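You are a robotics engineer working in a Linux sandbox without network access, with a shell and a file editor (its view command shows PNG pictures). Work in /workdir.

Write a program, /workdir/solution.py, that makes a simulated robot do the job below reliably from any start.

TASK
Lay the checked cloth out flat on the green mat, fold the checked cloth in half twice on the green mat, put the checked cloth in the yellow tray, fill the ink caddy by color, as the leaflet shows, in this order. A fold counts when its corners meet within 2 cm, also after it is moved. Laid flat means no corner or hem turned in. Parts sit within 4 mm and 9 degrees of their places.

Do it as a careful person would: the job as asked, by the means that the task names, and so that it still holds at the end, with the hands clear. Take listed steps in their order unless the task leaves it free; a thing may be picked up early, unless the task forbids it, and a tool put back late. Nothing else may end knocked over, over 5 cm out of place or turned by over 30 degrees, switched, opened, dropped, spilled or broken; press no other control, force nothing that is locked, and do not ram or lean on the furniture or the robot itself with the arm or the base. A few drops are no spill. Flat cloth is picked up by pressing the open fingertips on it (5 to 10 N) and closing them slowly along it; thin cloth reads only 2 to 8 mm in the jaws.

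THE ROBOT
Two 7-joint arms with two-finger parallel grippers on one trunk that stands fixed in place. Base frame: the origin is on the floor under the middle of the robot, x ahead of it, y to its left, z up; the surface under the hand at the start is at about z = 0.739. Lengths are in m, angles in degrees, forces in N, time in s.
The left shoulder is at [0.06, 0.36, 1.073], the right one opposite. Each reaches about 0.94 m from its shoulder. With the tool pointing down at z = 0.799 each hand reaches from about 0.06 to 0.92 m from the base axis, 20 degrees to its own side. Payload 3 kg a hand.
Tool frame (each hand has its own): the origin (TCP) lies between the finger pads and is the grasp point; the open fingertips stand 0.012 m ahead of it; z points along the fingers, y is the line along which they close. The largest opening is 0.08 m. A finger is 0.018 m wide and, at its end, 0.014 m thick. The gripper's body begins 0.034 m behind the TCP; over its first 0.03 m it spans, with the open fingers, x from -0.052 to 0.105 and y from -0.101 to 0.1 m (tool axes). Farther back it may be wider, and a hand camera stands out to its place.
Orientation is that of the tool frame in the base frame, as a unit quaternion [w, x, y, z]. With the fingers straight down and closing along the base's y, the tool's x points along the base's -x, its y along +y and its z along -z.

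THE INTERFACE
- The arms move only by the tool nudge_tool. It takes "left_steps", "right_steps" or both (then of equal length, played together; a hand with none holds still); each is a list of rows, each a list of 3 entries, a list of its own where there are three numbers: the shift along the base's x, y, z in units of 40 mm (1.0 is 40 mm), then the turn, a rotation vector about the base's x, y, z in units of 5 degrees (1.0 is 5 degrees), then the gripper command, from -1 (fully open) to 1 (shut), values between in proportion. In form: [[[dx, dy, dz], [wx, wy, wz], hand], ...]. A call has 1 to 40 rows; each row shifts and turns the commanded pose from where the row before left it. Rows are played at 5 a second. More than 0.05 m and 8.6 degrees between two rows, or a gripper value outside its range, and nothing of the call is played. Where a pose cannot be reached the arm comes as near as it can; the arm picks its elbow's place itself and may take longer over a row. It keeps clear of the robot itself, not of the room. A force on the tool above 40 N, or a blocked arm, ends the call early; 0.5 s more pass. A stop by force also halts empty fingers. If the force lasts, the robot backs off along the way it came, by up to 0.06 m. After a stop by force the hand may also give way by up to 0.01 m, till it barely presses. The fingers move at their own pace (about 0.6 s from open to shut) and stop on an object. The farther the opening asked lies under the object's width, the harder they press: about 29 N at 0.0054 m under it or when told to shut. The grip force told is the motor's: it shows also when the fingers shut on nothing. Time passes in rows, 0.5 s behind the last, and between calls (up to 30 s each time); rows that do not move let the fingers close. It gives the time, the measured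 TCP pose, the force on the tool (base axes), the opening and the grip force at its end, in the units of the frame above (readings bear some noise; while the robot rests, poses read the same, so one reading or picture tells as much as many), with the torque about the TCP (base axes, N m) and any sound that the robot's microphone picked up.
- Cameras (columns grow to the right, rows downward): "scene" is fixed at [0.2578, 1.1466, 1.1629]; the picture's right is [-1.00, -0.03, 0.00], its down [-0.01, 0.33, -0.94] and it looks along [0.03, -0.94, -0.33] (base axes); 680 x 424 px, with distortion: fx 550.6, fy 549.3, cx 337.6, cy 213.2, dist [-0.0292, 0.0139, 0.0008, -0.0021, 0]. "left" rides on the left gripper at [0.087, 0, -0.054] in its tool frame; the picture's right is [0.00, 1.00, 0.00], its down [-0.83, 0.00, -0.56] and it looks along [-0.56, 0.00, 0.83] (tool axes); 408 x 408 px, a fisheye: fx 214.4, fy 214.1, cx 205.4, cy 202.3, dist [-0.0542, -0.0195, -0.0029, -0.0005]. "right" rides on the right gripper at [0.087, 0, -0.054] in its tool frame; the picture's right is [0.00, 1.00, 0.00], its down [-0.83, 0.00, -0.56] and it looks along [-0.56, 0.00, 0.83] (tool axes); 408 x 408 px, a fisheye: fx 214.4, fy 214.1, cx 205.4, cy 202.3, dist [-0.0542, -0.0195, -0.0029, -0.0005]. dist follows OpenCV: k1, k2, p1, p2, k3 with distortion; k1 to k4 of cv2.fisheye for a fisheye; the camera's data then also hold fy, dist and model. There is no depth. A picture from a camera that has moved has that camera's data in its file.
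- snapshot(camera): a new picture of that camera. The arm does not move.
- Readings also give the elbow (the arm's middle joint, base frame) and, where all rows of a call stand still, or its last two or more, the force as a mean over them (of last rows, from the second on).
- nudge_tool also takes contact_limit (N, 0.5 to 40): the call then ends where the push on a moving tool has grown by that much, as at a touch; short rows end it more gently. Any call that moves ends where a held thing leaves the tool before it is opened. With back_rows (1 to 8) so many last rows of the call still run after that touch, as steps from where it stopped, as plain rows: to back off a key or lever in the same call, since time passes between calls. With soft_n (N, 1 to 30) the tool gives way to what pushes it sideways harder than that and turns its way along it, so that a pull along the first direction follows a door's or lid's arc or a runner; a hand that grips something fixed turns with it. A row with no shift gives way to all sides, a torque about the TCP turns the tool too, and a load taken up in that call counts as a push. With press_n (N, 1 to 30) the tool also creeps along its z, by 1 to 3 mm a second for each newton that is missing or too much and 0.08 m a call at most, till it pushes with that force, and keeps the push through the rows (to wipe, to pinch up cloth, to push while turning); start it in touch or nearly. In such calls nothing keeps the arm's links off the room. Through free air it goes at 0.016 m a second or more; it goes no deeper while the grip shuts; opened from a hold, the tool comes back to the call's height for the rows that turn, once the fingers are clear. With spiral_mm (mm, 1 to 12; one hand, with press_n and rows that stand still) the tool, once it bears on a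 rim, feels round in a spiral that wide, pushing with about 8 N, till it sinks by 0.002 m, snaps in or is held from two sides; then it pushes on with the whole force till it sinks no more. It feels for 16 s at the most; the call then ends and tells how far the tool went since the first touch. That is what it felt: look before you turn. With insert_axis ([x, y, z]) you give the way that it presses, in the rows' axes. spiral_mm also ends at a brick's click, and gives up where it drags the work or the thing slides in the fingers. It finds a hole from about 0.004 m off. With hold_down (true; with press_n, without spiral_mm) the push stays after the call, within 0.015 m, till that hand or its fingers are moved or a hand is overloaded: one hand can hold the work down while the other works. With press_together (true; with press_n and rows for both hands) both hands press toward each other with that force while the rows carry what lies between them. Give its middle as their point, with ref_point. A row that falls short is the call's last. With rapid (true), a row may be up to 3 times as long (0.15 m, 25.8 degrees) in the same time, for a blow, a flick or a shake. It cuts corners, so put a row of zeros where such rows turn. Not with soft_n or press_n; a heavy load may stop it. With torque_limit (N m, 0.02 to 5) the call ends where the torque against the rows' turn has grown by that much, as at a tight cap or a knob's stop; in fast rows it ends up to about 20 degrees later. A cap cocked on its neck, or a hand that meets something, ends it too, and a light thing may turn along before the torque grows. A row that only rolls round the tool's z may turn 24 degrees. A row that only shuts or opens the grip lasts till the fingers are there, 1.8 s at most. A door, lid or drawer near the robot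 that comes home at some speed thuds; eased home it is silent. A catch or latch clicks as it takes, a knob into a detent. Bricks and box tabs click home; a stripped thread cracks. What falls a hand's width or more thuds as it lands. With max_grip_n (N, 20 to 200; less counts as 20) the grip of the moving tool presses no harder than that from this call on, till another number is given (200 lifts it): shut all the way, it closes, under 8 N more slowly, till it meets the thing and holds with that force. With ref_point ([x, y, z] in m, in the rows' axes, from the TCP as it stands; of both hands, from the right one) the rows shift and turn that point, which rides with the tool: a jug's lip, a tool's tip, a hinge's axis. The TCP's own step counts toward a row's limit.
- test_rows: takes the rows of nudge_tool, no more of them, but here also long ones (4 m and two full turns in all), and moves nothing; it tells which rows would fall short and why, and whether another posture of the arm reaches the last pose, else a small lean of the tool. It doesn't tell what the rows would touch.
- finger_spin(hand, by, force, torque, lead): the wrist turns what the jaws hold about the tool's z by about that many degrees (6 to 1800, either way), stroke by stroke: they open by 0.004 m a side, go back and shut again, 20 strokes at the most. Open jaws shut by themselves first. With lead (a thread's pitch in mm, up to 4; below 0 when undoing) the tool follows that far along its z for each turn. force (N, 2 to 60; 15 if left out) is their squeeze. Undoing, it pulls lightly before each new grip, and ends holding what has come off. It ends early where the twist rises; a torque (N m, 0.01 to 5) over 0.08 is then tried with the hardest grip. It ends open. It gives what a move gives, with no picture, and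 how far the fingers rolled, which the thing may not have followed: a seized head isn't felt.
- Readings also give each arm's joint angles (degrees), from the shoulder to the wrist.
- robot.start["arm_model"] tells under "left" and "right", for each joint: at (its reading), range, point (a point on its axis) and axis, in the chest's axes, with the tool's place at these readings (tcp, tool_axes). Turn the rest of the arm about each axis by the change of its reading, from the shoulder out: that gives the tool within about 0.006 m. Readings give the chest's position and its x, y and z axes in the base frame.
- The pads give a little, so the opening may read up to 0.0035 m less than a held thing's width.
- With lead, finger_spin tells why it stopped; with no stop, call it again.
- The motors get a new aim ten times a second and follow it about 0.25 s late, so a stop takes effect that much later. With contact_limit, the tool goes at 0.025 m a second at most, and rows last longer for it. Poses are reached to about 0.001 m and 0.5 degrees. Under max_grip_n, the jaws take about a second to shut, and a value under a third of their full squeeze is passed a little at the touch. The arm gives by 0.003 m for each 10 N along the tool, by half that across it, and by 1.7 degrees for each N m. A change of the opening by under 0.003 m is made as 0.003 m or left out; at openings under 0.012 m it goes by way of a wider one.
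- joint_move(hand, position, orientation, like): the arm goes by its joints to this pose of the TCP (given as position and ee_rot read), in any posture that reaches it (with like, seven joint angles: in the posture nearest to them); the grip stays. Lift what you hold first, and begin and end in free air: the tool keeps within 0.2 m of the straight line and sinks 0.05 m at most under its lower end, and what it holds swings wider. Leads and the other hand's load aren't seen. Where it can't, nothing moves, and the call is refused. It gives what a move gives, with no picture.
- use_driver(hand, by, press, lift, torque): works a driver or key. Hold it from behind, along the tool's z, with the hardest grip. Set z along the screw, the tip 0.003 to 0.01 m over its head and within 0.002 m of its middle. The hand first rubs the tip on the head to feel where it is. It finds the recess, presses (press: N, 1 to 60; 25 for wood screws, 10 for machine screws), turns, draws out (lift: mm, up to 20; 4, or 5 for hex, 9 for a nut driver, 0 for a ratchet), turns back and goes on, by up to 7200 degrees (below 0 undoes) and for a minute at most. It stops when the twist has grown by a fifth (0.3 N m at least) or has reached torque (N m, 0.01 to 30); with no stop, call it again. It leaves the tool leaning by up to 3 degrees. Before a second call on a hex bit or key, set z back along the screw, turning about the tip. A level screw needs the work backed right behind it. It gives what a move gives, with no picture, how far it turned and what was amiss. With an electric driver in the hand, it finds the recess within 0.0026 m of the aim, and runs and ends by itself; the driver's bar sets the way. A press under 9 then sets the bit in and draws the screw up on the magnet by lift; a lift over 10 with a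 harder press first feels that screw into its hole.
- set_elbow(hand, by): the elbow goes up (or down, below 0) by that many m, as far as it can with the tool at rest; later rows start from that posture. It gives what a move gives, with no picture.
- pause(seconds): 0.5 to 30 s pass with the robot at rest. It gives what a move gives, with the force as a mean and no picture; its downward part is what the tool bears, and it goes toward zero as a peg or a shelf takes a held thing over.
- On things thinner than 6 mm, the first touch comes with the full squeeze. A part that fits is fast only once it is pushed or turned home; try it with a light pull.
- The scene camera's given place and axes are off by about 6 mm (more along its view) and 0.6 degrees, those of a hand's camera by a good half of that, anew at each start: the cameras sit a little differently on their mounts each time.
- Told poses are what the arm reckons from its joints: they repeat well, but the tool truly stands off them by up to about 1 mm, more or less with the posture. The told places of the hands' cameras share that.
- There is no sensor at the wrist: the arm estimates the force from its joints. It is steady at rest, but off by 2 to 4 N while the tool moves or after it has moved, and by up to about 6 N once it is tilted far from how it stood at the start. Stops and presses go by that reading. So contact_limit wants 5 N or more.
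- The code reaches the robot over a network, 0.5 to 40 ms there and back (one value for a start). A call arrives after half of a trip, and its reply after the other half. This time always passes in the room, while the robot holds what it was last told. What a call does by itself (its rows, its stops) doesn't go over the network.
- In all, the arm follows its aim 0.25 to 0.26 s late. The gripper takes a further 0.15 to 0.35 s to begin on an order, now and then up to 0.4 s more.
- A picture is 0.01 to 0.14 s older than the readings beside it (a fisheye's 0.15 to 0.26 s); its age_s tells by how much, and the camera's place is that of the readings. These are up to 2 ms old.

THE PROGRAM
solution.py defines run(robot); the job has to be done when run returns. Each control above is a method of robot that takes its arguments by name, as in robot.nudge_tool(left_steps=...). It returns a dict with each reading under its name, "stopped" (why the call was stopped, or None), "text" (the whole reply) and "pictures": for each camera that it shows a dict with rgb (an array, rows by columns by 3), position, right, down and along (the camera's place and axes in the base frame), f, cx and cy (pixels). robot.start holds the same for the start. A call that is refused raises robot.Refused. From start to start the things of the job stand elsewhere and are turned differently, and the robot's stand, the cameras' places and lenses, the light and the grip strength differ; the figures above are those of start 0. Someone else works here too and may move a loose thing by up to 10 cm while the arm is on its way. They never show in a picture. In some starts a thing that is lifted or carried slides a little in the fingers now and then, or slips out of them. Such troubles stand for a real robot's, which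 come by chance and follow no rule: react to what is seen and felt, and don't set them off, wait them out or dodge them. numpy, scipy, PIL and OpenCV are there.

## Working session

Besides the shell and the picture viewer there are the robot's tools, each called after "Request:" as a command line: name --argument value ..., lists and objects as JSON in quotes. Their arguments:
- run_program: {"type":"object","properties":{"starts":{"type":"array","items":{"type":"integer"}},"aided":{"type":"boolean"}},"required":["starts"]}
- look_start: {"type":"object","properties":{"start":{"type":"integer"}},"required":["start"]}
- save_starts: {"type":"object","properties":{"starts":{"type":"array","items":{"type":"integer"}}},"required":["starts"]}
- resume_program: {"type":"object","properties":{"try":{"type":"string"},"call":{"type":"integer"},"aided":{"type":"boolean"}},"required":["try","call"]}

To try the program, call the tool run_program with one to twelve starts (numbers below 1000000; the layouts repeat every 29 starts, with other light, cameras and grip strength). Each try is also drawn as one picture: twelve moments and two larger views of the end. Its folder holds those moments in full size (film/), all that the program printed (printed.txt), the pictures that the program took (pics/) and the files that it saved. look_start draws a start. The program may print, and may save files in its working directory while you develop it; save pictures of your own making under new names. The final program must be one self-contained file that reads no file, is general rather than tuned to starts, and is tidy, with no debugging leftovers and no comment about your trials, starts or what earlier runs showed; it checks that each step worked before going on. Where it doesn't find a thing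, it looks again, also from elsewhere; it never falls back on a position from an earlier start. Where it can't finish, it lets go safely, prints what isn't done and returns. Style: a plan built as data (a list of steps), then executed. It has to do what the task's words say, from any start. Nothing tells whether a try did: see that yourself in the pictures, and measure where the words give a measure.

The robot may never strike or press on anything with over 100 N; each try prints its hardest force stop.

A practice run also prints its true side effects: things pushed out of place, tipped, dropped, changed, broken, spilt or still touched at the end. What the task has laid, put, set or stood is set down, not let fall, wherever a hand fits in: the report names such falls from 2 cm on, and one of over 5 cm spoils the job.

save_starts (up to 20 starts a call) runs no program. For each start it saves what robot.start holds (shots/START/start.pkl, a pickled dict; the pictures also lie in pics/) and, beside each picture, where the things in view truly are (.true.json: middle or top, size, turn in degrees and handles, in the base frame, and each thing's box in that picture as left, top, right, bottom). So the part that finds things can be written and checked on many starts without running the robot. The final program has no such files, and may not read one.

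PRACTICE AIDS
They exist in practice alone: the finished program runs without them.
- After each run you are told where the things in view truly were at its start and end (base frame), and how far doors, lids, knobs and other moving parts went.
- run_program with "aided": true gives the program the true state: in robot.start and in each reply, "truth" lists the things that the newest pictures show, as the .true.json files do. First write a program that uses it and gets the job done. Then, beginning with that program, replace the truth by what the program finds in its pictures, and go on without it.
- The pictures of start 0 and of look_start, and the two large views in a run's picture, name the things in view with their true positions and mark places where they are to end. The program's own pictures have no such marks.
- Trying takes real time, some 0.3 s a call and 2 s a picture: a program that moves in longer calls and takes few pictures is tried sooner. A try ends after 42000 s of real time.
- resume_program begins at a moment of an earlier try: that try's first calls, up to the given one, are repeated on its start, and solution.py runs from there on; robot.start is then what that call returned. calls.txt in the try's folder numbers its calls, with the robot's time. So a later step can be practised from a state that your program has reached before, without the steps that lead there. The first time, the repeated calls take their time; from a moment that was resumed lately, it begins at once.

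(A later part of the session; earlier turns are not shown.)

```bash
cd /workdir; cat src/40_table.py src/50_sight.py
```

```text
# ---------------------------------------------------------------- colours

def greenness(rgb):
    red, green, blue = np.moveaxis(rgb, -1, 0)
    return np.where(green > 0.95 * blue, (green - red) / (green + red + 12), 0.0)


def redness(rgb):
    red, green, blue = np.moveaxis(rgb, -1, 0)
    return (red - green - np.maximum(green - blue, 0)) / (red + green + 12)


def yellowness(rgb):
    red, green, blue = np.moveaxis(rgb, -1, 0)
    return (np.minimum(red, green) - blue - 0.5 * np.abs(red - green)) / (green + blue + 12)


def blueness(rgb):
    red, green, blue = np.moveaxis(rgb, -1, 0)
    return np.where(blue > green, (blue - red) / (blue + red + 12), 0.0)


def without_cast(rgb, bare_table):
    """The colours rescaled so that the bare table, which covers much of the given mask, is grey."""
    samples = rgb[bare_table]
    if len(samples) < 30:
        return rgb
    paleness = samples.min(1)
    pale = samples[paleness >= np.percentile(paleness, 60)]
    unclipped = pale[pale.max(1) < 250]
    white = np.median(unclipped if len(unclipped) > 0.2 * len(pale) else pale, 0) + 1
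    return rgb * (white.mean() / white)


# ---------------------------------------------------------------- table and mat

MAT_SIZE = np.array([0.37, 0.41])
MAT_THICKNESS = 0.002
LEAFLET_SLOPE = 1.7


def rough_mat(pictures):
    """The mat's place from its green, or None where too little of it shows."""
    grid = Grid(Rect(np.array([0.62, 0.0]), np.array([1.0, 2.0]), 0.0), 0.005)
    green, other = np.zeros(grid.shape, bool), np.zeros(grid.shape, bool)
    for picture in pictures:
        rgb, seen = picture.colours(at(grid.xy, ROUGH_TABLE_Z))
        green |= seen & (greenness(rgb) > 0.15)
        other |= seen & ~grid.closed(redness(rgb) > 0.2, 0.02)
    patches = grid.patches(grid.opened(green, 0.01), 0.4 * MAT_SIZE.prod())
    if not patches:
        return None
    votes = cv2.GaussianBlur(np.where(patches[0], 1.0, -1.0 * other), (0, 0), 1.0)
    spots = Grid(Rect(np.zeros(2), MAT_SIZE, 0.0), 0.005).xy
    box = Rect.around(grid.xy[patches[0]]).seen_along(0)

    def placed(v):
        return Rect(box.centre + v[:2] / 100, MAT_SIZE, box.yaw + v[2])

    return placed(minimize(lambda v: -grid.read(votes, placed(v).world(spots)).mean(), np.zeros(3),
                           method="Nelder-Mead", options={"initial_simplex": np.vstack([np.zeros(3), np.eye(3)])}).x)


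def mat_edge_pixels(picture):
    """Where the mat's green meets the bare table, to a fraction of a pixel."""
    rgb = cv2.GaussianBlur(picture.rgb, (0, 0), 0.8)
    green = ndimage.binary_opening(greenness(rgb) > 0.13, iterations=2)
    spoilt = ndimage.binary_dilation((redness(rgb) > 0.2) | (picture.clear == 0), iterations=7)
    rim = np.argwhere(green & ~ndimage.binary_erosion(green) & ~spoilt)
    outward = -np.stack(np.gradient(ndimage.gaussian_filter(green * 1.0, 2.5)), -1)[tuple(rim.T)]
    outward /= np.maximum(np.linalg.norm(outward, axis=1, keepdims=True), 1e-9)
    steps = np.linspace(-3.5, 4.5, 17)
    profile = ndimage.map_coordinates(rgb[..., 0], (rim + steps[:, None, None] * outward).T, order=1)
    dark, light = profile[:, :1], profile[:, -1:]
    rise = np.clip((profile - dark) / np.maximum(light - dark, 1), 0, 1)
    edge = rim + outward * (steps[-1] + 0.25 - 0.5 * rise.sum(1, keepdims=True))
    return edge[light[:, 0] > 1.8 * dark[:, 0], ::-1]


class Table:
    """Knows where the mat lies and how high, and brings the hands and their cameras about over it."""

    def __init__(self, arms):
        self.arms = arms
        self.mat = self.edge = None
        self.mat_z = ROUGH_TABLE_Z + MAT_THICKNESS

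    @property
    def z(self):
        return self.mat_z - MAT_THICKNESS

    def shortfall(self, hand, spots, r):
        """How much reach the hand lacks to work at all the spots with this orientation."""
        poses = [on_tips(xy, self.mat_z + height, r) for xy in spots for height in (0.0, 0.1)]
        return max(0.018 - self.arms.reserve(hand, *poses), 0.0)

    def leaning(self, hand, spots, yaw, lean=0.0):
        """The orientation along yaw, as near to the given lean as lets the hand work at all the spots."""
        leans = sorted(range(-40, 23, 2), key=lambda other: abs(other - lean))
        return min((facing(yaw, other) for other in leans), key=lambda r: self.shortfall(hand, spots, r))

    def stance(self, spots, yaws, hands=HANDS):
        """The best hand for work at the spots, and its orientation at each: along one of the yaws or against it."""
        def strain(option):
            hand, rs = option
            twist = max(abs(self.arms.twist(hand, on_tips(xy, self.z, r))) for xy, r in zip(spots, rs))
            return (max(200 * self.shortfall(hand, [xy], r) + 8 * (1 + r.apply(UP)[2]) for xy, r in zip(spots, rs))
                    + (twist / 150) ** 2 + abs(self.arms.distance(hand, np.mean(spots, 0)) - 0.5))

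        return min(((hand, [self.leaning(hand, [xy], yaw + flip) for xy in spots])
                    for hand, yaw, flip in product(hands, yaws, (0, 180))), key=strain)

    def rest_pose(self, hand, clear_of):
        """A place for an idle hand, up and well to its own side of the given point."""
        aside = np.clip(SIDE[hand] * clear_of[1] + 0.42, 0.30, 0.85)
        xy = np.array([0.38, SIDE[hand] * aside])
        return Pose(at(xy, self.z + 0.27), facing(self.arms.bearing(hand, xy)))

    def make_room(self, hand, xy):
        """Takes the other hand out of the way of work at xy, unless it holds something."""
        other = OTHER[hand]
        now, rest = self.arms.pose(other), self.rest_pose(other, xy)
        if self.arms.asked_opening[other] and SIDE[other] * (rest.p[1] - now.p[1]) > 0.07:
            self.travel({other: rest})

    def withdraw(self):
        self.travel({hand: self.rest_pose(hand, self.mat.centre) for hand in HANDS}, FULL_OPENING, clearance=0.15)

    def hands_clear(self):
        return all(self.arms.pose(hand).p[2] > self.z + 0.15 for hand in HANDS)

    def travel(self, goals, opening=None, clearance=0.11, speed=0.24):
        """Takes hands to their goals, keeping that high over the table on the way."""
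        def lifted(pose):
            return pose.raised(max(0.0, self.z + clearance - pose.p[2]))

        arms = self.arms
        if any(arms.pose(hand).p[2] < self.z + clearance - 0.01 for hand in goals):
            arms.move({hand: lifted(arms.pose(hand)) for hand in goals}, speed, within=0.01)
        for hand, goal in goals.items():
            if arms.asked_opening[hand] and arms.is_wound_up(hand, self.way_to(hand, lifted(goal))):
                self.unwind(hand)
            for pose in self.way_to(hand, lifted(goal))[:-1]:
                arms.move({hand: pose}, speed, within=0.02)
        arms.move({hand: lifted(pose) for hand, pose in goals.items()}, speed, opening, within=0.008)
        if any(pose.p[2] < self.z + clearance for pose in goals.values()):
            arms.move(goals, min(speed, 0.15))

    def unwind(self, hand):
        ahead = Pose(at(self.arms.shoulder[hand][:2] + [0.44, 0.0], self.z + 0.3), facing(0))
        self.make_room(hand, ahead.p)
        self.arms.glide({hand: Pose(ahead.p, self.arms.pose(hand).r)})
        self.arms.unwind(hand, ahead)

    def way_to(self, hand, goal):
        """The poses that lead to the goal. If the straight way is out of reach, the hand turns at an easy distance."""
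        arms, start = self.arms, self.arms.pose(hand)
        if arms.reserve(hand, *(arms.between(hand, start, goal, share) for share in np.linspace(0.1, 0.9, 9))) >= 0:
            return [goal]
        easy = arms.shoulder[hand][:2] + 0.55 * heading(arms.bearing(hand, (start.p + goal.p) / 2))
        return [Pose(at(easy, max(start.p[2], goal.p[2])), r) for r in (start.r, goal.r)] + [goal]

    def short_of_leaflet(self, pose):
        """The pose, drawn back as far as it takes to keep the gripper off the leaflet, which leans behind the mat."""
        x, y = self.mat.local(pose.body).T
        excess = (x - MAT_SIZE[0] / 2 - (pose.body[:, 2] - self.z) / LEAFLET_SLOPE).max() + 0.02
        return pose.shifted(at(self.mat.axes[0], 0) * -excess) if excess > 0 and y.min() < 0.19 else pose

    def look_from(self, hand, pose):
        pose = self.arms.within_reach(hand, self.short_of_leaflet(pose))
        self.make_room(hand, pose.p)
        self.travel({hand: pose}, FULL_OPENING if self.arms.asked_opening[hand] else 0.0)
        return self.arms.picture(hand)

    def look_at(self, hand, xy, height, yaw=None, lean=-12.0):
        """A picture of the spot xy from about that height."""
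        yaw = self.arms.bearing(hand, xy) if yaw is None else yaw
        eye = at(xy - heading(yaw) * 0.05 * height, self.z + height)
        poses = [Pose(eye - r.apply(CAMERA), r) for r in (facing(yaw, lean + more) for more in (0, 7, 14))]
        return self.look_from(hand, max(poses, key=lambda pose: min(self.arms.reserve(hand, pose), 0.02)))

    def nearer_hand(self, xy):
        return min(HANDS, key=lambda hand: abs(self.arms.distance(hand, xy) - 0.45))

    def find_mat(self):
        arms = self.arms
        pictures = [arms.picture(hand) for hand in HANDS]
        for aside in (0.22, 0.6, None):
            self.mat = rough_mat(pictures)
            if self.mat is not None:
                return
            if aside is not None:
                self.travel({h: Pose(np.array([0.45, aside * SIDE[h], 1.15]), facing(0)) for h in HANDS})
                pictures += [arms.picture(hand) for hand in HANDS]
        raise Trouble("the green mat is not to be seen")

    def survey(self):
        """Finds the mat, feels its height, and learns from its edges how the cameras sit on the hands."""
        self.find_mat()
        feeler = self.nearer_hand(self.mat.centre)
        views = {}
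        for hand in (OTHER[feeler], feeler):
            bearing = self.arms.bearing(hand, self.mat.centre)
            views[hand] = [self.look_at(hand, self.mat.centre, height, bearing + swing * SIDE[hand], lean)
                           for height, swing, lean in ((0.24, 50, -20), (0.32, 0, -10), (0.18, -30, 5),
                                                       (0.22, -100, -15))]
        self.fit_cameras(views, height_felt=False)
        self.feel_mat(feeler, views[feeler])
        self.fit_cameras(views, height_felt=True)
        self.find_edge()

    def find_edge(self):
        """Finds how far before the mat's middle the table ends."""
        spot = self.mat.world([-MAT_SIZE[0] / 2, 0.0])
        band = Grid(Rect(spot - self.mat.axes[0] * 0.045, np.array([0.08, 0.36]), self.mat.yaw), 0.001)
        rgb, seen = plan_view([self.look_at(self.nearer_hand(spot), spot, 0.22, self.mat.yaw)], band, self.z)
        rise = np.percentile(np.gradient(rgb.min(-1), axis=0) * seen, 65, axis=1)
        self.edge = self.mat.local(band.xy[ndimage.gaussian_filter1d(rise, 1.0).argmax(), 0])[0]

    def feel_mat(self, hand, pictures):
        grid = Grid(self.mat, 0.005)
        rgb, _ = plan_view(pictures, grid, self.mat_z)
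        room = ndimage.distance_transform_edt(np.pad(grid.closed(greenness(rgb) > 0.12, 0.005), 1))[1:-1, 1:-1]
        spot = grid.world(np.unravel_index(room.argmax(), room.shape))
        pose = Pose(at(spot, self.mat_z + FINGERTIP), facing(self.arms.pose(hand).yaw))
        self.travel({hand: pose.raised(0.018)}, opening=0.02)
        if not self.arms.touch_down(hand, pose.raised(-0.02)):
            raise Trouble("the mat is not where it was seen")
        self.mat_z = self.arms.pose(hand).p[2] - FINGERTIP
        self.arms.lift([hand], 0.1)

    def fit_cameras(self, views, height_felt):
        edges = {hand: [mat_edge_pixels(picture) for picture in views[hand]] for hand in HANDS}

        def unpack(v):
            mat = Rect(self.mat.centre + v[:2] * 0.01, MAT_SIZE + v[4] * 0.001, self.mat.yaw + v[2])
            z = self.mat_z + (0.0 if height_felt else v[3] * 0.01)
            return mat, z, dict(zip(HANDS, v[5:].reshape(2, 6) * MOUNT_SPREAD))

        def misses(v):
            mat, z, mounts = unpack(v)
            out = []
            for hand in HANDS:
                for picture, pixels in zip(views[hand], edges[hand]):
                    picture.remount(mounts[hand])
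                    points = picture.on_level(pixels, z)
                    pixel_size = ((points - picture.eye) ** 2).sum(1) / (picture.eye[2] - z) / picture.focal[0]
                    out.append(mat.inset(points) / pixel_size)
            return np.concatenate(out)

        v = np.zeros(17)
        for gate, scale in ((15.0, 2.0), (2.0, 0.4)):
            near = np.abs(misses(v)) < gate
            if near.sum() < 600:
                raise Trouble("the mat's edges are not to be made out")
            v = least_squares(lambda v: np.r_[misses(v)[near], 0.3 * v], v, loss="soft_l1", f_scale=scale).x
        self.mat, self.mat_z, self.arms.mount = unpack(v)


# ---------------------------------------------------------------- seeing the cloth and the tray

CLOTH_SIDE = 0.302
CLOTH_THICKNESS = 0.0011
CHECK_PERIOD = CLOTH_SIDE / 12
FAR, NEAR = 1, -1
TRAY_SIDE = 0.195
TRAY_RIM = 0.028
TRAY_FLOOR = 0.004


def table_view(table, pictures, z, cell):
    """The mat and the table to its left in the plan view, in true colours: grid, colours and what is in view."""
    mat = table.mat
    grid = Grid(Rect(mat.world([0.125, 0.22]), np.array([0.65, 0.96]), mat.yaw), cell)
    rgb, seen = plan_view(pictures, grid, z)
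    return grid, without_cast(rgb, seen & (mat.inset(grid.xy) < -0.01)), seen


def tray_in(table, picture):
    """The tray's rim, fitted to those of its edges that nothing covers; None where too little of it shows."""
    grid, rgb, seen = table_view(table, [picture], table.z + TRAY_RIM, 0.002)
    patches = grid.patches(grid.opened(grid.closed(seen & (yellowness(rgb) > 0.1), 0.004), 0.004), 0.3 * TRAY_SIDE ** 2)
    if not patches:
        return None
    outline = grid.outline(patches[0])
    covered = grid.grown(~seen, 0.006) | grid.grown(grid.opened(redness(rgb) > 0.2, 0.002), 0.022)
    edges = outline[grid.read(covered, outline) < 0.5]
    box = Rect.around(outline)

    def placed(v):
        return Rect(box.centre + v[:2] / 1000, np.full(2, TRAY_SIDE), box.yaw + v[2])

    def misses(v):
        return 1000 * np.r_[placed(v).inset(edges), np.minimum(placed(v).inset(outline), 0)]

    tray = placed(least_squares(misses, np.zeros(3), loss="soft_l1").x)
    return tray if np.sum(np.abs(tray.inset(edges)) < 0.005) * grid.cell > 1.5 * TRAY_SIDE else None


class Sight:
    """The cloth as the pictures show it in the plan view."""

    def __init__(self, table, pictures, height=0.002):
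        grid, rgb, seen = table_view(table, pictures, table.mat_z + height, 0.0015)
        self.grid = grid
        yellow = grid.opened(seen & (yellowness(rgb) > 0.1), 0.006)
        laundry = grid.opened(seen & (blueness(rgb) > 0.1) & (table.mat.inset(grid.xy) < -0.005), 0.004)
        laundry = ndimage.binary_fill_holes(laundry)
        self.red = red = np.where(seen, redness(rgb), 0.0)
        checks = grid.opened(red > 0.2, 0.002)
        checked = grid.closed((red > 0.07) & grid.grown(checks, 0.012), 0.014)
        inset = table.mat.inset(grid.xy)
        mask = seen & (greenness(rgb) < 0.1) & (checked | (inset > 0.005)) & ~yellow & ~laundry
        patches = grid.patches(grid.opened(mask, 0.003) & grid.grown(checks, 0.03), 0.003)
        if not patches:
            raise Trouble("the cloth is not to be seen")
        self.mask = ndimage.binary_fill_holes(patches[0])
        self.area = grid.area(self.mask)
        self.middle = grid.xy[self.mask].mean(0)
        self.outline = grid.outline(self.mask)
        self.edges = self.outline[grid.read(grid.grown(seen, -0.005), self.outline) > 0.5]
        self.at_laundry = self.outline[grid.read(grid.grown(laundry, 0.01), self.outline) > 0.5]
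        self.rect = Rect.along(self.outline).seen_along(table.mat.yaw)

    def extent(self, frame, aside):
        """Where the cloth begins and ends along the frame's first axis, that far aside of it."""
        local = frame.local(self.outline)
        band = local[np.abs(local[:, 1] - aside) < 0.012, 0]
        if not (np.any(band < 0) and np.any(band > 0)):
            raise Trouble("the cloth does not lie as it should")
        return np.median(band[band < 0]), np.median(band[band > 0])

    def halfway(self, frame, aside):
        """The place along the frame's first axis that has as many checks before it as behind it."""
        begin, end = self.extent(frame, aside)
        band = Grid(Rect(frame.world([(begin + end) / 2, aside]), np.array([end - begin - 0.004, CHECK_PERIOD]),
                         frame.yaw), 0.001)
        stripes = self.grid.read(self.red, band.xy).mean(1)
        along = frame.local(band.xy[:, 0])[:, 0]
        wave = (stripes - ndimage.gaussian_filter1d(stripes, 20)) * np.exp(-2j * np.pi * along / CHECK_PERIOD)
        phase = np.unwrap(np.angle(ndimage.gaussian_filter1d(wave, 14, mode="constant")))
        count = along / CHECK_PERIOD + phase / (2 * np.pi)
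        stripe_edge = np.round(count[0] + count[-1] - 0.5) / 2 + 0.25
        return np.interp(stripe_edge, count, along)

    def corners(self):
        """The outline's outermost points towards the corners of its rectangle."""
        outward = np.sign(self.rect.local(self.rect.corners()))
        return self.outline[(self.rect.local(self.outline) @ outward.T).argmax(0)]

    def hem_corners(self, end):
        """The left and the right corner at the FAR or the NEAR end."""
        return self.corners()[[0, 3] if end == FAR else [1, 2]]

    def hem(self, end):
        """A frame between the two corners at that end, its first axis pointing away from the robot."""
        left, right = self.hem_corners(end)
        return Rect((left + right) / 2, self.rect.size, angle_of(left - right) - 90)

    def corner_gaps(self):
        """How far the cloth stays from each corner of its rectangle."""
        return cKDTree(self.outline).query(self.rect.corners())[0]

    def follow(self, frame, outline):
        """Where a frame has gone, judged by a part of the outline that was seen with it before."""
        local, edges = frame.local(outline), cKDTree(self.edges)

        def moved(v):
            return Rect(frame.centre + v[:2] / 1000, frame.size, frame.yaw + v[2] / 2)

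        def misses(v):
            return np.r_[edges.query(moved(v).world(local))[0] * 1000, 0.1 * v]

        v = np.zeros(3)
        for scale in (6.0, 1.5):
            v = least_squares(misses, v, loss="cauchy", f_scale=scale).x
        return moved(v)
```

```bash
cd /workdir; cat src/60_cloth.py; cat src/90_plan.py
```

```text
# ---------------------------------------------------------------- handling the cloth

HOME = np.array([0.0, 0.03])
PLEAT_WIDTH = 0.044
PLEAT_LEAD = {"left": -0.0025, "right": 0.001}
OVERHANG = 0.02
CORNER_OVERHANG = 0.027
RELEASE_HEIGHT = {1: 0.023, 2: 0.027}
RELEASE_TILTS = (-34, -26, -18, -10, -2)
TRAY_WAY = np.array([(-0.056, 0.012), (-0.04, 0.055), (0.005, 0.12), (0.085, 0.165)])
DIPS = ((30, 0.028), (25, 0.026), (22, 0.023), (19, 0.02), (17, 0.017), (14, 0.013))


@dataclass
class Hold:
    """How a hand takes an end of the folded cloth: turned by yaw and leant against that end's frame."""
    hand: str
    yaw: float
    lean: float

    def pose(self, frame, along, z, tilt, opening=0.0):
        """The fingers swung ahead by tilt, with the lower one's tip at a point of the frame's first axis."""
        ahead, r = at(frame.axes[0], 0), facing(frame.yaw + self.yaw, self.lean)
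        swing = turn(np.cross(ahead, UP), tilt)
        offset = ahead * np.sign(tilt) * opening / 2 - r.apply(UP) * FINGERTIP
        return Pose(at(frame.world([along, 0.0]), z) + swing.apply(offset), swing * r)


class Fingers:
    """What the fingers do to cloth: pinch, pat, slide and let go."""
    HOVER = 0.028

    def __init__(self, table):
        self.table, self.arms = table, table.arms

    def hover(self, poses, opening, clearance=0.09):
        self.table.travel({hand: pose.raised(self.HOVER) for hand, pose in poses.items()}, opening, clearance)

    def land(self, poses):
        for hand in poses:
            self.arms.swing_elbow_out(hand)
        self.arms.move({hand: pose.raised(0.009) for hand, pose in poses.items()}, 0.05)
        for hand, pose in poses.items():
            if not self.arms.touch_down(hand, pose.raised(-0.012)):
                raise Trouble("the fingers met no surface")

    def pinch(self, poses, width):
        """Presses the open fingers on the cloth and closes them along it."""
        self.land(poses)
        for _ in range(4):
            openings = np.linspace(width, 0.0, int(width / 0.0039) + 2).repeat(2)
            if not self.arms.play({hand: [(Pose(self.arms.pose(hand).p, pose.r), opening) for opening in openings]
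                                   for hand, pose in poses.items()}, press_n=8):
                break
            width = max(self.arms.opening(hand) for hand in poses)
        self.arms.move({hand: self.arms.pose(hand).raised(0.01) for hand in poses}, 0.05, opening=0.0)

    def holding(self, hands, layers=1):
        return all(self.arms.opening(hand) >= 0.8 * layers * CLOTH_THICKNESS for hand in hands)

    def carry(self, paths):
        """Takes the held cloth along a list of poses for each hand."""
        while self.arms.play({hand: [(pose, 0.0) for pose in path] for hand, path in paths.items()}):
            hand, path = next(iter(paths.items()))
            reached = int(np.argmin([self.arms.pose(hand).gap(pose)[0] for pose in path]))
            if not self.holding(paths) or reached == len(path) - 1:
                break
            paths = {hand: path[reached + 1:] for hand, path in paths.items()}
        if not self.holding(paths):
            raise Trouble("the cloth slipped from the fingers")

    def draw(self, goals, speed=0.1):
        self.arms.move(goals, speed, within=0.008)
        if not self.holding(goals):
            raise Trouble("the cloth slipped from the fingers")

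    def let_go(self, hands, ahead):
        """Opens the fingers a little, towards the side that the held fold is to fall on."""
        self.arms.play({hand: [(self.arms.pose(hand).shifted(at(ahead, 0) * (opening / 2 - 0.004)), opening)
                               for opening in (0.012, 0.018, 0.024, 0.03)] for hand in hands})
        self.arms.lift(hands, 0.05)

    def pat(self, spots, yaw, layers):
        """Presses the cloth flat at each of the spots."""
        floor, opening = self.table.mat_z, 0.02
        hand, rs = self.table.stance(spots, [yaw])
        self.table.make_room(hand, min(spots, key=lambda xy: SIDE[hand] * xy[1]))
        poses = [on_tips(xy, floor + layers * CLOTH_THICKNESS - 0.001, r) for xy, r in zip(spots, rs)]
        self.hover({hand: poses[0]}, opening)
        track = []
        for last, pose in zip(poses[:1] + poses, poses):
            shares = np.linspace(0, 1, int(np.ceil(np.max(np.divide(last.gap(pose), [0.04, 7])))) + 1)[1:]
            track += [last.towards(pose, share).raised(self.HOVER) for share in shares]
            track += [pose.raised(height) for height in (0.024, 0.014, 0.005, 0.0, 0.0, 0.0, 0.016, self.HOVER)]
        self.arms.play({hand: [(pose, opening) for pose in track]})

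    def drag(self, legs, opening, force, stride=0.012):
        """Takes the pressing fingers level from one pose to another. Tells why they stopped, if they did."""
        distance, angle = np.max([start.gap(goal) for start, goal in legs.values()], 0)
        shares = np.r_[0, np.linspace(0, 1, int(max(distance / stride, angle / 3, 3)) + 1)]
        return self.arms.play({
            hand: [(start.towards(goal, share).raised(self.arms.pose(hand).p[2] - start.p[2]), opening)
                   for share in shares] for hand, (start, goal) in legs.items()}, press_n=force)

    def slide(self, ways, opening=0.012, force=8, squeeze=0.0):
        """Presses the fingertips on the cloth at the first of their poses, and slides it along through the others.

        A squeeze raises a low wave between the fingers.
        """
        starts = {hand: way[0] for hand, way in ways.items()}
        self.hover(starts, opening)
        self.land(starts)
        for leg in range(max(map(len, ways.values())) - 1):
            if self.drag({hand: way[leg:leg + 2] for hand, way in ways.items()}, opening - squeeze, force):
                break
        self.arms.lift(ways, self.HOVER)

    def comb(self, frame):
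        """Turns crumpled cloth a quarter round and slides it half over the table's edge and back.

        The edge turns out what is tucked under on that side. The fingers stay on the cloth until it is back.
        """
        table, arms, mat, lead = self.table, self.arms, self.table.mat, 0.2 * frame.size[1]
        start = frame.world([0.0, lead])
        home, brink = mat.world([HOME + [lead, 0.0], [table.edge + lead, HOME[1]]])
        hand = min(HANDS, key=lambda hand: abs(arms.distance(hand, home) - 0.6))
        if arms.distance(hand, brink) < 0.35:
            raise Trouble("neither arm has room to open out the cloth at the table's edge")
        yaw = 90 + 90 * SIDE[hand]
        r = table.leaning(hand, [home, brink], mat.yaw + yaw)
        grip = {hand: on_tips(start, table.mat_z + 0.004, table.leaning(hand, [start], frame.yaw + yaw + 90))}
        table.make_room(hand, min(home, start, key=lambda xy: SIDE[hand] * xy[1]))
        self.hover(grip, 0.06)
        self.land(grip)
        for goal in (home, brink, home):
            for stride in (0.008, 0.003, 0.003, 0.003):
                now = arms.pose(hand)
                leg = on_tips(now.tip, table.mat_z, now.r), on_tips(goal, table.mat_z, r)
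                if not self.drag({hand: leg}, 0.06, 6, stride):
                    break
        arms.lift([hand], 0.05)

    def turn_about(self, start, goal, yaws, force):
        """Slides folded cloth from one frame to another, with the open fingers pressed on its middle."""
        table, swing = self.table, wrap(goal.yaw - start.yaw)

        def way(hand, yaw):
            r = table.leaning(hand, [start.centre], yaw - swing)
            return [on_tips(start.centre, table.mat_z, r), on_tips(goal.centre, table.mat_z, turn(UP, swing) * r)]

        def ease(option):
            hand, poses = option
            roll = self.arms.twist(hand, poses[1]) - self.arms.twist(hand, poses[0])
            return min(self.arms.reserve(hand, *poses), 0.1) - poses[0].r.apply(UP)[2] - (abs(roll - swing) > 180)

        hand, poses = max(((hand, way(hand, goal.yaw + yaw)) for yaw, hand in product(yaws, HANDS)), key=ease)
        table.make_room(hand, min(start.centre, goal.centre, key=lambda xy: SIDE[hand] * xy[1]))
        self.slide({hand: poses}, 0.07, force)

    def take_overhang(self, hold, end, depth, layers):
        """Reaches under the end that stands out over the table's edge, turns it up and takes it that deep by its faces.

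        Gives how much of the cloth stands in the jaws: the more, the lower they dipped and the thicker it reads.
        """
        table, arms, hand = self.table, self.arms, hold.hand
        edge = table.edge - table.mat.local(end.centre)[0]
        table.make_room(hand, end.centre)
        table.travel({hand: hold.pose(end, -0.006, table.z + 0.05, 20, FULL_OPENING)}, FULL_OPENING)
        for tilt, dip in DIPS:
            way = [hold.pose(end, along, table.z + height, tilt, FULL_OPENING) for along, height in (
                (-0.006, 0.02), (-0.006, -dip), (min(dip * np.tan(np.radians(tilt)) - 0.002, edge - 0.004), -dip),
                (edge - 0.004, 0.002), (depth, 0.012))]
            if arms.can_reach(hand, [pose.raised(-0.005) for pose in way]):
                break
        for pose in way:
            arms.move({hand: pose}, 0.05)
        arms.play({hand: [(hold.pose(end, depth, table.z + 0.012, tilt, opening), opening)
                          for opening in np.r_[np.linspace(0.07, 0, 8), 0, 0, 0]]})
        if not self.holding([hand], layers):
            raise Trouble("the fingers did not catch all layers of the cloth")
        return dip + np.interp(arms.opening(hand) / (layers * CLOTH_THICKNESS), (1.1, 1.35), (0.006, 0.0135))

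    def lay_over(self, lays, layers):
        """Carries each held end over in an arc to its goal and tilt, lets go at rest and draws the fingers off it."""
        arms, z = self.arms, self.table.mat_z + RELEASE_HEIGHT[layers]
        ends = {hold.hand: hold.pose(goal, 0.0, z, tilt) for hold, goal, tilt in lays}
        self.carry({hand: [arms.pose(hand).towards(end, share).raised(0.09 * np.sin(np.pi * share))
                           for share in np.sin(np.linspace(0.1, np.pi / 2, 28)) ** 2] for hand, end in ends.items()})
        arms.play({hand: [(end, 0.012)] * 4 for hand, end in ends.items()})
        arms.play({hold.hand: [(hold.pose(goal, opening, z, tilt, opening), opening)
                               for opening in np.linspace(0.012, 0.06, 11).repeat(2)] for hold, goal, tilt in lays})
        arms.lift([hold.hand for hold, _, _ in lays], 0.05)

    def put_down(self, hand):
        """Brings the held cloth down on the mat: the higher it hangs, the farther from the table's edge."""
        table, pose = self.table, self.arms.pose(hand)
        height = pose.p[2] - table.mat_z
        spot = table.mat.world(np.clip(table.mat.local(pose.p), [min(height - 0.23, 0.0), -0.1], 0.1))
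        table.make_room(hand, spot)
        for level in (height, min(height, 0.03)):
            goal = self.arms.within_reach(hand, Pose(at(spot, table.mat_z + level), pose.r))
            self.arms.move({hand: goal}, 0.08, within=0.02)

    def release(self):
        """Lays down whatever cloth the fingers hold, and lifts them clear."""
        arms = self.arms
        shut = sorted((hand for hand in HANDS if not arms.asked_opening[hand]), key=arms.opening)
        for hand in shut:
            if hand == shut[-1] and self.holding([hand]):
                self.put_down(hand)
            arms.set_opening([hand], FULL_OPENING)
        for hand in HANDS:
            if arms.pose(hand).p[2] < self.table.z + 0.1:
                arms.lift([hand], 0.1)


# ---------------------------------------------------------------- the plan

@dataclass
class Step:
    """A step of the job: its goal, how it is done and checked, and how the hands let go if it fails."""
    goal: str
    act: Callable
    holds: Callable
    attempts: int
    let_go: Callable = lambda: None
    spoils_last: bool = False


def make_plan(robot):
    table = Table(Arms(robot))
    cloth, filler = Cloth(table), Filler(table)
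    release = cloth.fingers.release
    return [
        Step("find the mat and the table's edge", table.survey, lambda: table.edge is not None, 3),
        Step("lay the cloth out flat on the mat", cloth.lay_flat, cloth.is_flat, 4, release),
        Step("fold the cloth in half", cloth.fold_once, cloth.is_halved, 5, release, spoils_last=True),
        Step("fold the cloth in half again", cloth.fold_again, cloth.is_quartered, 4, release, spoils_last=True),
        Step("put the cloth in the tray", cloth.stow, cloth.is_stowed, 3, release, spoils_last=True),
        Step("fill the ink caddy by colour", filler.fill, filler.caddy.is_filled, 14, filler.release),
        Step("take the hands clear", table.withdraw, table.hands_clear, 2),
    ]


def execute(plan, troubles):
    """Does the steps in order; after a failure it goes on from the last result that holds. Gives the steps left."""
    def attempt(action):
        try:
            return action()
        except troubles as trouble:
            print(f"Trouble: {trouble}")

    done = 0
    while done < len(plan) and plan[done].attempts:
        step = plan[done]
        step.attempts -= 1
        attempt(step.act)
        attempt(step.let_go)
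        if attempt(step.holds):
            print(f"Done: {step.goal}")
            done += 1
        else:
            while plan[done].spoils_last and not attempt(plan[done - 1].holds):
                done -= 1
    return plan[done:]


def run(robot):
    *job, retreat = make_plan(robot)
    troubles = (Trouble, robot.Refused)
    for step in execute(job, troubles) + execute([retreat], troubles):
        print(f"Not done: {step.goal}")
```

```bash
cd /workdir; cat src/66_steps.py; cat tools/hb.sh tools/build.sh
```

```text
class Cloth:
    """The steps of the job that concern the cloth."""
    SPOTS = ((-0.07, 0.34), (-0.05, 0.0), (-0.07, 0.55), (-0.07, -0.25))
    TRAY_SPOTS = ((0.15, 0.34), (0.05, 0.42), (0.22, 0.48), (0.1, 0.2))

    def __init__(self, table):
        self.table, self.arms, self.fingers = table, table.arms, Fingers(table)
        self.middle = self.folded = self.tray = None
        self.laundry_edge = -np.inf
        self.creased = False

    def look(self, spots, height=0.22, thickness=0.002, hand=None):
        hand = hand or self.table.nearer_hand(np.mean(spots, 0))
        return Sight(self.table, [self.table.look_at(hand, xy, height, self.table.mat.yaw) for xy in spots], thickness)

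    def find(self):
        """Looks for the loose cloth where it should be or is likely to be, until it is seen from right above."""
        mat = self.table.mat
        for spot in ([] if self.middle is None else [self.middle]) + list(mat.world(self.SPOTS)):
            with suppress(Trouble):
                for _ in range(3):
                    sight = self.look([spot + 0.02 * mat.axes[0]], 0.3)
                    self.middle = sight.middle
                    if np.linalg.norm(sight.middle - spot) < 0.07:
                        return sight
                    spot = sight.middle
        raise Trouble("the cloth is not to be seen")

    def look_at_mat(self):
        return self.look(self.table.mat.world(HOME + [[-0.04, 0.0], [0.06, 0.0]]), 0.27)

    def lies_on_mat(self, sight, size, slack, corner_gap):
        """Whether the cloth lies on the mat as a full rectangle of about that size."""
        return (np.abs(np.sort(sight.rect.size) - size).max() < slack and sight.corner_gaps().max() < corner_gap
                and self.table.mat.inset(sight.outline).min() > 0)

    def is_flat(self):
        """Cloth that has been crumpled keeps its creases, and lies a little smaller for them."""
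        shrinkage = 0.007 * self.creased
        return self.lies_on_mat(self.look_at_mat(), CLOTH_SIDE - shrinkage, 0.01 + shrinkage, 0.015)

    def is_halved(self):
        return self.lies_on_mat(self.look_at_folded(), [CLOTH_SIDE / 2, CLOTH_SIDE - 0.007], 0.011, 0.0095)

    def is_quartered(self):
        return self.lies_on_mat(self.look_at_folded(), CLOTH_SIDE / 2, 0.014, 0.019)

    def is_stowed(self):
        self.find_tray()
        sight = self.look([self.tray.centre], 0.22, 0.008)
        return self.tray.inset(sight.outline).min() > -0.01 and sight.rect.size.max() < CLOTH_SIDE / 2 + 0.03

    def look_at_folded(self):
        """Finds the folded cloth anew. Its frame runs along the first fold and has that on its left."""
        spots = [[-0.1, 0.0], [0.1, 0.0]] if self.folded.size[0] > 0.2 else [[0.0, 0.0]]
        sight = self.look(self.folded.world(spots), 0.22, 0.005)
        self.folded = sight.rect.seen_along(self.folded.yaw)
        return sight

    def push_over_step(self, sight):
        """Pushes the spread cloth's leading hem onto the mat; aslant, so that it climbs the mat's edge."""
        table, mat = self.table, self.table.mat
        near, far = sight.corners()[2:]
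        hem = Rect(far, sight.rect.size, angle_of(far - near))
        yaw = hem.yaw if mat.inset(far) > 0.003 else mat.yaw + 14
        frames = [hem, Rect(far, hem.size, yaw), Rect(far - mat.axes[1] * (0.028 - mat.inset(far)), hem.size, yaw)]
        short_of_mat = max(0.043 + 0.18 * np.sin(np.radians(yaw - mat.yaw)), 0.08)
        spots = [frame.world([-0.13, short_of_mat]) for frame in frames]
        hand, rs = table.stance(spots, [hem.yaw + 90])
        table.make_room(hand, spots[-1])
        self.fingers.slide({hand: [on_tips(xy, table.z, turn(UP, frame.yaw - hem.yaw) * r)
                                   for xy, frame, r in zip(spots, frames, rs)]}, 0.07, squeeze=0.005)

    def draw_onto_mat(self, sight):
        """Slides the spread cloth by its leading corner past the tray and onto the mat, as far as one hand reaches."""
        table, mat, hem = self.table, self.table.mat, sight.hem(FAR)
        inward = np.array([-0.016, 0.007])
        start = mat.local(sight.corners()[3] + inward @ hem.axes)
        goal = HOME + inward + np.array([0.5, -0.5]) * CLOTH_SIDE - [0.06, 0.0]
        bend = np.array([min(start[0], goal[0] - 0.05), min(start[1], goal[1] + 0.03)])
        spots = mat.world([*np.linspace(start, bend, 4), goal])
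        skews = max(wrap(hem.yaw - mat.yaw), 0) * np.array([1.0, 0.7, 0.4, 0.1, 0.1])
        for count in range(len(spots), 1, -1):
            hand, rs = table.stance(spots[:count], [mat.yaw + 90])
            if all(r.apply(UP)[2] < -0.98 for r in rs):
                break
        table.make_room(hand, min(spots[:count], key=lambda xy: SIDE[hand] * xy[1]))
        self.fingers.slide({hand: [on_tips(xy, table.mat_z, turn(UP, skew) * r)
                                   for xy, skew, r in zip(spots, skews, rs)]})
        self.middle = spots[count - 1] + np.array([-0.12, 0.15]) @ mat.axes

    def square_up(self, end=FAR, reach=CLOTH_SIDE / 2 + 0.002, depth=0.025):
        """Draws the spread cloth taut by the corners at one end, until that hem lies so far from the mat's middle."""
        table, mat, sight, ways = self.table, self.table.mat, self.look_at_mat(), {}
        hem = sight.hem(end)
        for hand, corner in zip(HANDS, sight.hem_corners(end)):
            inward = np.array([-depth * end, -0.03 * SIDE[hand]])
            start = corner + inward @ hem.axes
            goal = mat.world(HOME + inward + [reach * end, SIDE[hand] * (CLOTH_SIDE / 2 + 0.002)])
            yaws = (35, 60, 90) if end == FAR else (90,)
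            _, (r, _) = table.stance([goal, start], [mat.yaw - SIDE[hand] * yaw for yaw in yaws], [hand])
            ways[hand] = [on_tips(start, table.mat_z, turn(UP, hem.yaw - mat.yaw) * r), on_tips(goal, table.mat_z, r)]
        table.travel({hand: way[0].shifted([0, 0.05 * SIDE[hand], 0.12]) for hand, way in ways.items()})
        self.fingers.slide(ways)

    def check_free(self, sight):
        """Raises Trouble where the laundry that the cloth leant on has come along with it."""
        if len(sight.at_laundry):
            edge = self.table.mat.local(sight.at_laundry)[:, 1].max()
            self.laundry_edge = max(edge, self.laundry_edge)
            if edge < self.laundry_edge - 0.05:
                raise Trouble("the cloth is caught in the laundry")

    def open_out(self, sight):
        """Combs the crumpled cloth over the table's edge side by side, and draws out the pleats between."""
        self.middle, self.creased = self.table.mat.world(HOME), True
        for _ in range(8):
            self.fingers.comb(replace(sight.rect, centre=sight.middle))
            sight = self.look_at_mat()
            if sight.area > 0.68 * CLOTH_SIDE ** 2 and np.ptp(sight.hem_corners(FAR)[:, 1]) > 0.22:
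                self.square_up()
                sight = self.look_at_mat()
            if sight.area > 0.88 * CLOTH_SIDE ** 2 and sight.corner_gaps().max() < 0.025:
                return self.square_up(NEAR, CLOTH_SIDE / 2 + 0.02)
        raise Trouble("the cloth does not open out")

    def bring_onto_mat(self):
        mat = self.table.mat
        for _ in range(6):
            sight = self.find()
            self.check_free(sight)
            corner = sight.corners()[3]
            if self.creased or sight.area < 0.5 * CLOTH_SIDE ** 2:
                return self.open_out(sight)
            if mat.inset(corner) < 0.012:
                self.push_over_step(sight)
            elif mat.local(corner)[1] > HOME[1] - CLOTH_SIDE / 2 + 0.02:
                self.draw_onto_mat(sight)
            else:
                return
        raise Trouble("the cloth does not come onto the mat")

    def lay_flat(self):
        self.bring_onto_mat()
        self.square_up()

    def fold_once(self):
        """Creased cloth does not hang straight: it is folded by its corners, if both arms have room to take them."""
        lane = self.table.mat.shifted([self.table.edge - OVERHANG, HOME[1]])
        room = min(self.arms.distance(hand, lane.world([0.0, 0.12 * SIDE[hand]])) for hand in HANDS)
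        if self.creased and room > 0.37:
            self.fold_by_corners(lane)
        else:
            self.fold_by_middle()

    def fold_by_corners(self, lane):
        """Slides the near hem out over the table's edge, takes its two corners there and lays them on the far ones."""
        table, fingers, z, lays = self.table, self.fingers, self.table.mat_z + RELEASE_HEIGHT[1], []
        self.folded = Rect(lane.world([0.75 * CLOTH_SIDE, 0.0]), np.array([1.0, 0.5]) * CLOTH_SIDE, lane.yaw + 90)
        self.square_up(NEAR, OVERHANG - table.edge, 0.06)
        for hand, corner in zip(HANDS, lane.local(self.look_at_mat().hem_corners(FAR))):
            hold = Hold(hand, -90 * SIDE[hand], 0)
            bite = fingers.take_overhang(hold, lane.shifted([0.0, 0.122 * SIDE[hand]]), OVERHANG + 0.001, 1)
            goal = lane.shifted(corner + [0.011 - bite, -0.024 * SIDE[hand]])
            tilt = max(RELEASE_TILTS,
                       key=lambda tilt: min(self.arms.reserve(hand, hold.pose(goal, 0.06, z, tilt, 0.06)), 0.01))
            lays.append((hold, goal, tilt))
        fingers.lay_over(lays, 1)
        fingers.pat(lane.world([[CLOTH_SIDE / 2 + 0.008, y] for y in np.linspace(0.12, -0.12, 4)]), lane.yaw, 2)

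    def fold_by_middle(self):
        """Lifts the cloth by its middle line, so that the halves hang together, and lays it down trailing."""
        table, fingers, mat = self.table, self.fingers, self.table.mat
        piece = self.look_at_mat().rect
        lane = Rect(mat.world(HOME + [np.clip(0.565 - mat.centre[0], -0.015, 0.065), 0.0]), MAT_SIZE, mat.yaw)
        self.folded = Rect(lane.world([-0.03, 0.0]), np.array([1.0, 0.5]) * CLOTH_SIDE, lane.yaw + 90)
        aside = {hand: 0.086 * SIDE[hand] for hand in HANDS}
        upright = {hand: table.leaning(hand, lane.world([[x, aside[hand]] for x in (-0.1, 0.1)]),
                                       lane.yaw - 90 * SIDE[hand], 10.0) for hand in HANDS}

        def pose(hand, frame, along, height):
            return on_tips(frame.world([along, aside[hand]]), table.mat_z + height,
                           turn(UP, frame.yaw - lane.yaw) * upright[hand])

        table.travel({hand: pose(hand, piece, 0, 0.13).shifted([0, 0.06 * SIDE[hand], 0]) for hand in HANDS},
                     PLEAT_WIDTH)
        halfway = {hand: Sight(table, [self.arms.picture(hand)]).halfway(piece, aside[hand]) for hand in HANDS}
        grips = {hand: pose(hand, piece, halfway[hand] + PLEAT_LEAD[hand], 0) for hand in HANDS}
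        fingers.hover(grips, PLEAT_WIDTH)
        fingers.pinch(grips, PLEAT_WIDTH)
        fingers.draw({hand: pose(hand, piece, 0.02, 0.08) for hand in HANDS})
        fingers.draw({hand: pose(hand, lane, 0.11, 0.16) for hand in HANDS})
        fingers.carry({hand: [pose(hand, lane, along, np.interp(along, [-0.08, 0.04, 0.12], [0.008, 0.115, 0.138]))
                              for along in np.linspace(0.1, -0.1, 23)] for hand in HANDS})
        fingers.let_go(HANDS, -lane.axes[0])
        fingers.pat(lane.world([[-0.108, y] for y in np.linspace(0.12, -0.12, 4)]), lane.yaw, 2)

    def choose_hold(self, goals):
        """The easiest way to take an end at the table's edge: the hold, the lane and the tilt at its goals.

        Goals gives, for a hold and the end's frame, the poses to be reached under each tilt, the best tilt first.
        """
        table, options = self.table, []
        for hand, yaw, lean, lane in product(HANDS, (90, -90), (0, -12), np.linspace(-0.09, 0.09, 7)):
            hold, end = Hold(hand, yaw, lean), table.mat.shifted([table.edge - OVERHANG, lane])
            takes = [hold.pose(end, 0.0, table.z + height, 30, FULL_OPENING) for height in (-0.03, 0.1)]
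            for rank, (tilt, poses) in enumerate(goals(hold, end).items()):
                reserve = self.arms.reserve(hand, *takes, *poses)
                strain = (200 * max(0.015 - reserve, 0) - 3 * min(reserve, 0.04) + 0.5 * rank - 0.04 * lean
                          + 2 * abs(lane) + abs(self.arms.twist(hand, takes[0])) / 2000
                          + (yaw > 0 and lane < -0.06))
                options.append((strain, hold, lane, tilt))
        return min(options, key=lambda option: option[0])[1:]

    def over_edge(self, sight, end, overhang, lane, yaws):
        """Slides the cloth so that a frame on its end stands out over the table's edge; gives that frame anew."""
        table = self.table
        outline, middle, swing = end.local(sight.outline), end.local(sight.middle), self.folded.yaw - end.yaw
        goal = table.mat.shifted([table.edge - overhang, lane])
        for force in (5, 7, 9):
            self.fingers.turn_about(end.shifted(middle), goal.shifted(middle), yaws, force)
            self.folded = Rect(goal.world(middle), self.folded.size, goal.yaw + swing)
            sight = self.look([goal.world(middle + [0.02, 0.0])], 0.24, 0.004)
            end = sight.follow(goal.shifted(middle), goal.world(outline[outline[:, 0] > 0.05])).shifted(-middle)
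            if abs(goal.local(end.centre)[0]) < 0.005 and abs(wrap(end.yaw - goal.yaw)) < 5:
                return end
        raise Trouble("the cloth does not slide to the table's edge")

    def fold_again(self):
        """Turns the strip's right end to the table's edge, takes it there and lays it on the other end."""
        z, aside = self.table.mat_z + RELEASE_HEIGHT[2], -0.005
        hold, lane, tilt = self.choose_hold(lambda hold, end: {
            tilt: [hold.pose(end, CLOTH_SIDE + 0.02, z, tilt, 0.04)] for tilt in RELEASE_TILTS})
        sight = self.look_at_folded()
        hind, middle = sight.extent(self.folded, aside)[0], np.mean(sight.extent(self.folded, -0.055))
        end = self.over_edge(sight, self.folded.shifted([hind, aside]), OVERHANG, lane, (90, -90))
        bite = self.fingers.take_overhang(hold, end, OVERHANG + 0.001, 2)
        self.fingers.lay_over([(hold, end.shifted([2 * (middle - hind) - bite + 0.005, -0.002]), tilt)], 2)
        self.folded = Rect(end.world([0.75 * CLOTH_SIDE, -aside]), np.full(2, CLOTH_SIDE / 2), end.yaw)

    def find_tray(self):
        """Looks for the tray where it was last or is likely to be, and then once more from right above it."""
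        table = self.table
        for spot in ([self.tray.centre] if self.tray else []) + list(table.mat.world(self.TRAY_SPOTS)):
            hand = table.nearer_hand(spot)
            tray = tray_in(table, table.look_at(hand, spot, 0.24 if self.tray else 0.3, table.mat.yaw))
            if tray and (not self.tray or np.linalg.norm(tray.centre - spot) > 0.02):
                tray = tray_in(table, table.look_at(hand, tray.centre, 0.22, table.mat.yaw))
            if tray:
                self.tray = tray.seen_along(table.mat.yaw)
                return
        raise Trouble("the tray is not to be seen")

    def into_tray(self, hold):
        """The way along the tray's diagonal on which the hanging packet comes to lie in it."""
        diagonal = Rect(self.tray.centre, self.tray.size, self.tray.yaw + 45)
        return [hold.pose(diagonal, along, self.table.z + TRAY_FLOOR + np.interp(along, *TRAY_WAY.T),
                          np.interp(along, [-0.06, -0.02], [20, 40]))
                for along in np.linspace(TRAY_WAY[-1, 0], TRAY_WAY[0, 0], 18)]

    def stow(self):
        """Turns the packet's loose corners to the table's edge, takes it there and lays it trailing into the tray."""
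        table, fingers, arms = self.table, self.fingers, self.arms
        floor = table.z + TRAY_FLOOR
        self.find_tray()
        hold, lane, tilt = self.choose_hold(lambda hold, end: {20: self.into_tray(hold)[::17]})
        sight = self.look_at_folded()
        corner = Rect(self.folded.corners()[3], self.folded.size, self.folded.yaw + 135)
        end = self.over_edge(sight, corner, CORNER_OVERHANG, lane, (90, -90, 0, 180))
        fingers.take_overhang(hold, end, CORNER_OVERHANG + 0.006, 4)
        hand = hold.hand
        for along, height in ((0.03, 0.07), (0.06, 0.14), (0.13, 0.22)):
            fingers.draw({hand: hold.pose(end, along, floor + height, 40)})
        for _ in range(3):
            fingers.draw({hand: self.into_tray(hold)[0].raised(0.06)})
            tray = tray_in(table, arms.picture(hand))
            if not tray or np.linalg.norm(tray.centre - self.tray.centre) < 0.015:
                break
            self.tray = tray.seen_along(self.tray.yaw)
        fingers.draw({hand: self.into_tray(hold)[0]})
        fingers.carry({hand: self.into_tray(hold)})
        diagonal = Rect(self.tray.centre, self.tray.size, self.tray.yaw + 45)
        along, z = TRAY_WAY[0, 0], floor + TRAY_WAY[0, 1]
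        arms.play({hand: [(hold.pose(diagonal, along - 0.7 * opening, z + 0.3 * opening, tilt, opening), opening)
                          for opening in np.linspace(0.012, 0.036, 6)]})
        arms.lift([hand], 0.05)

#!/bin/bash
cd /workdir; tools/build.sh exp/dev.py exp/devc.py exp/devh.py exp/h0.py exp/h3.py "$@"
#!/bin/bash
# build.sh [extra files appended]
cd /workdir; cat src/*.py "$@" > solution.py; cat src/*.py > tools/sol.py
if [ $# -gt 0 ]; then echo 'run = quiet(run)' >> solution.py; fi
python3 -m py_compile solution.py
```

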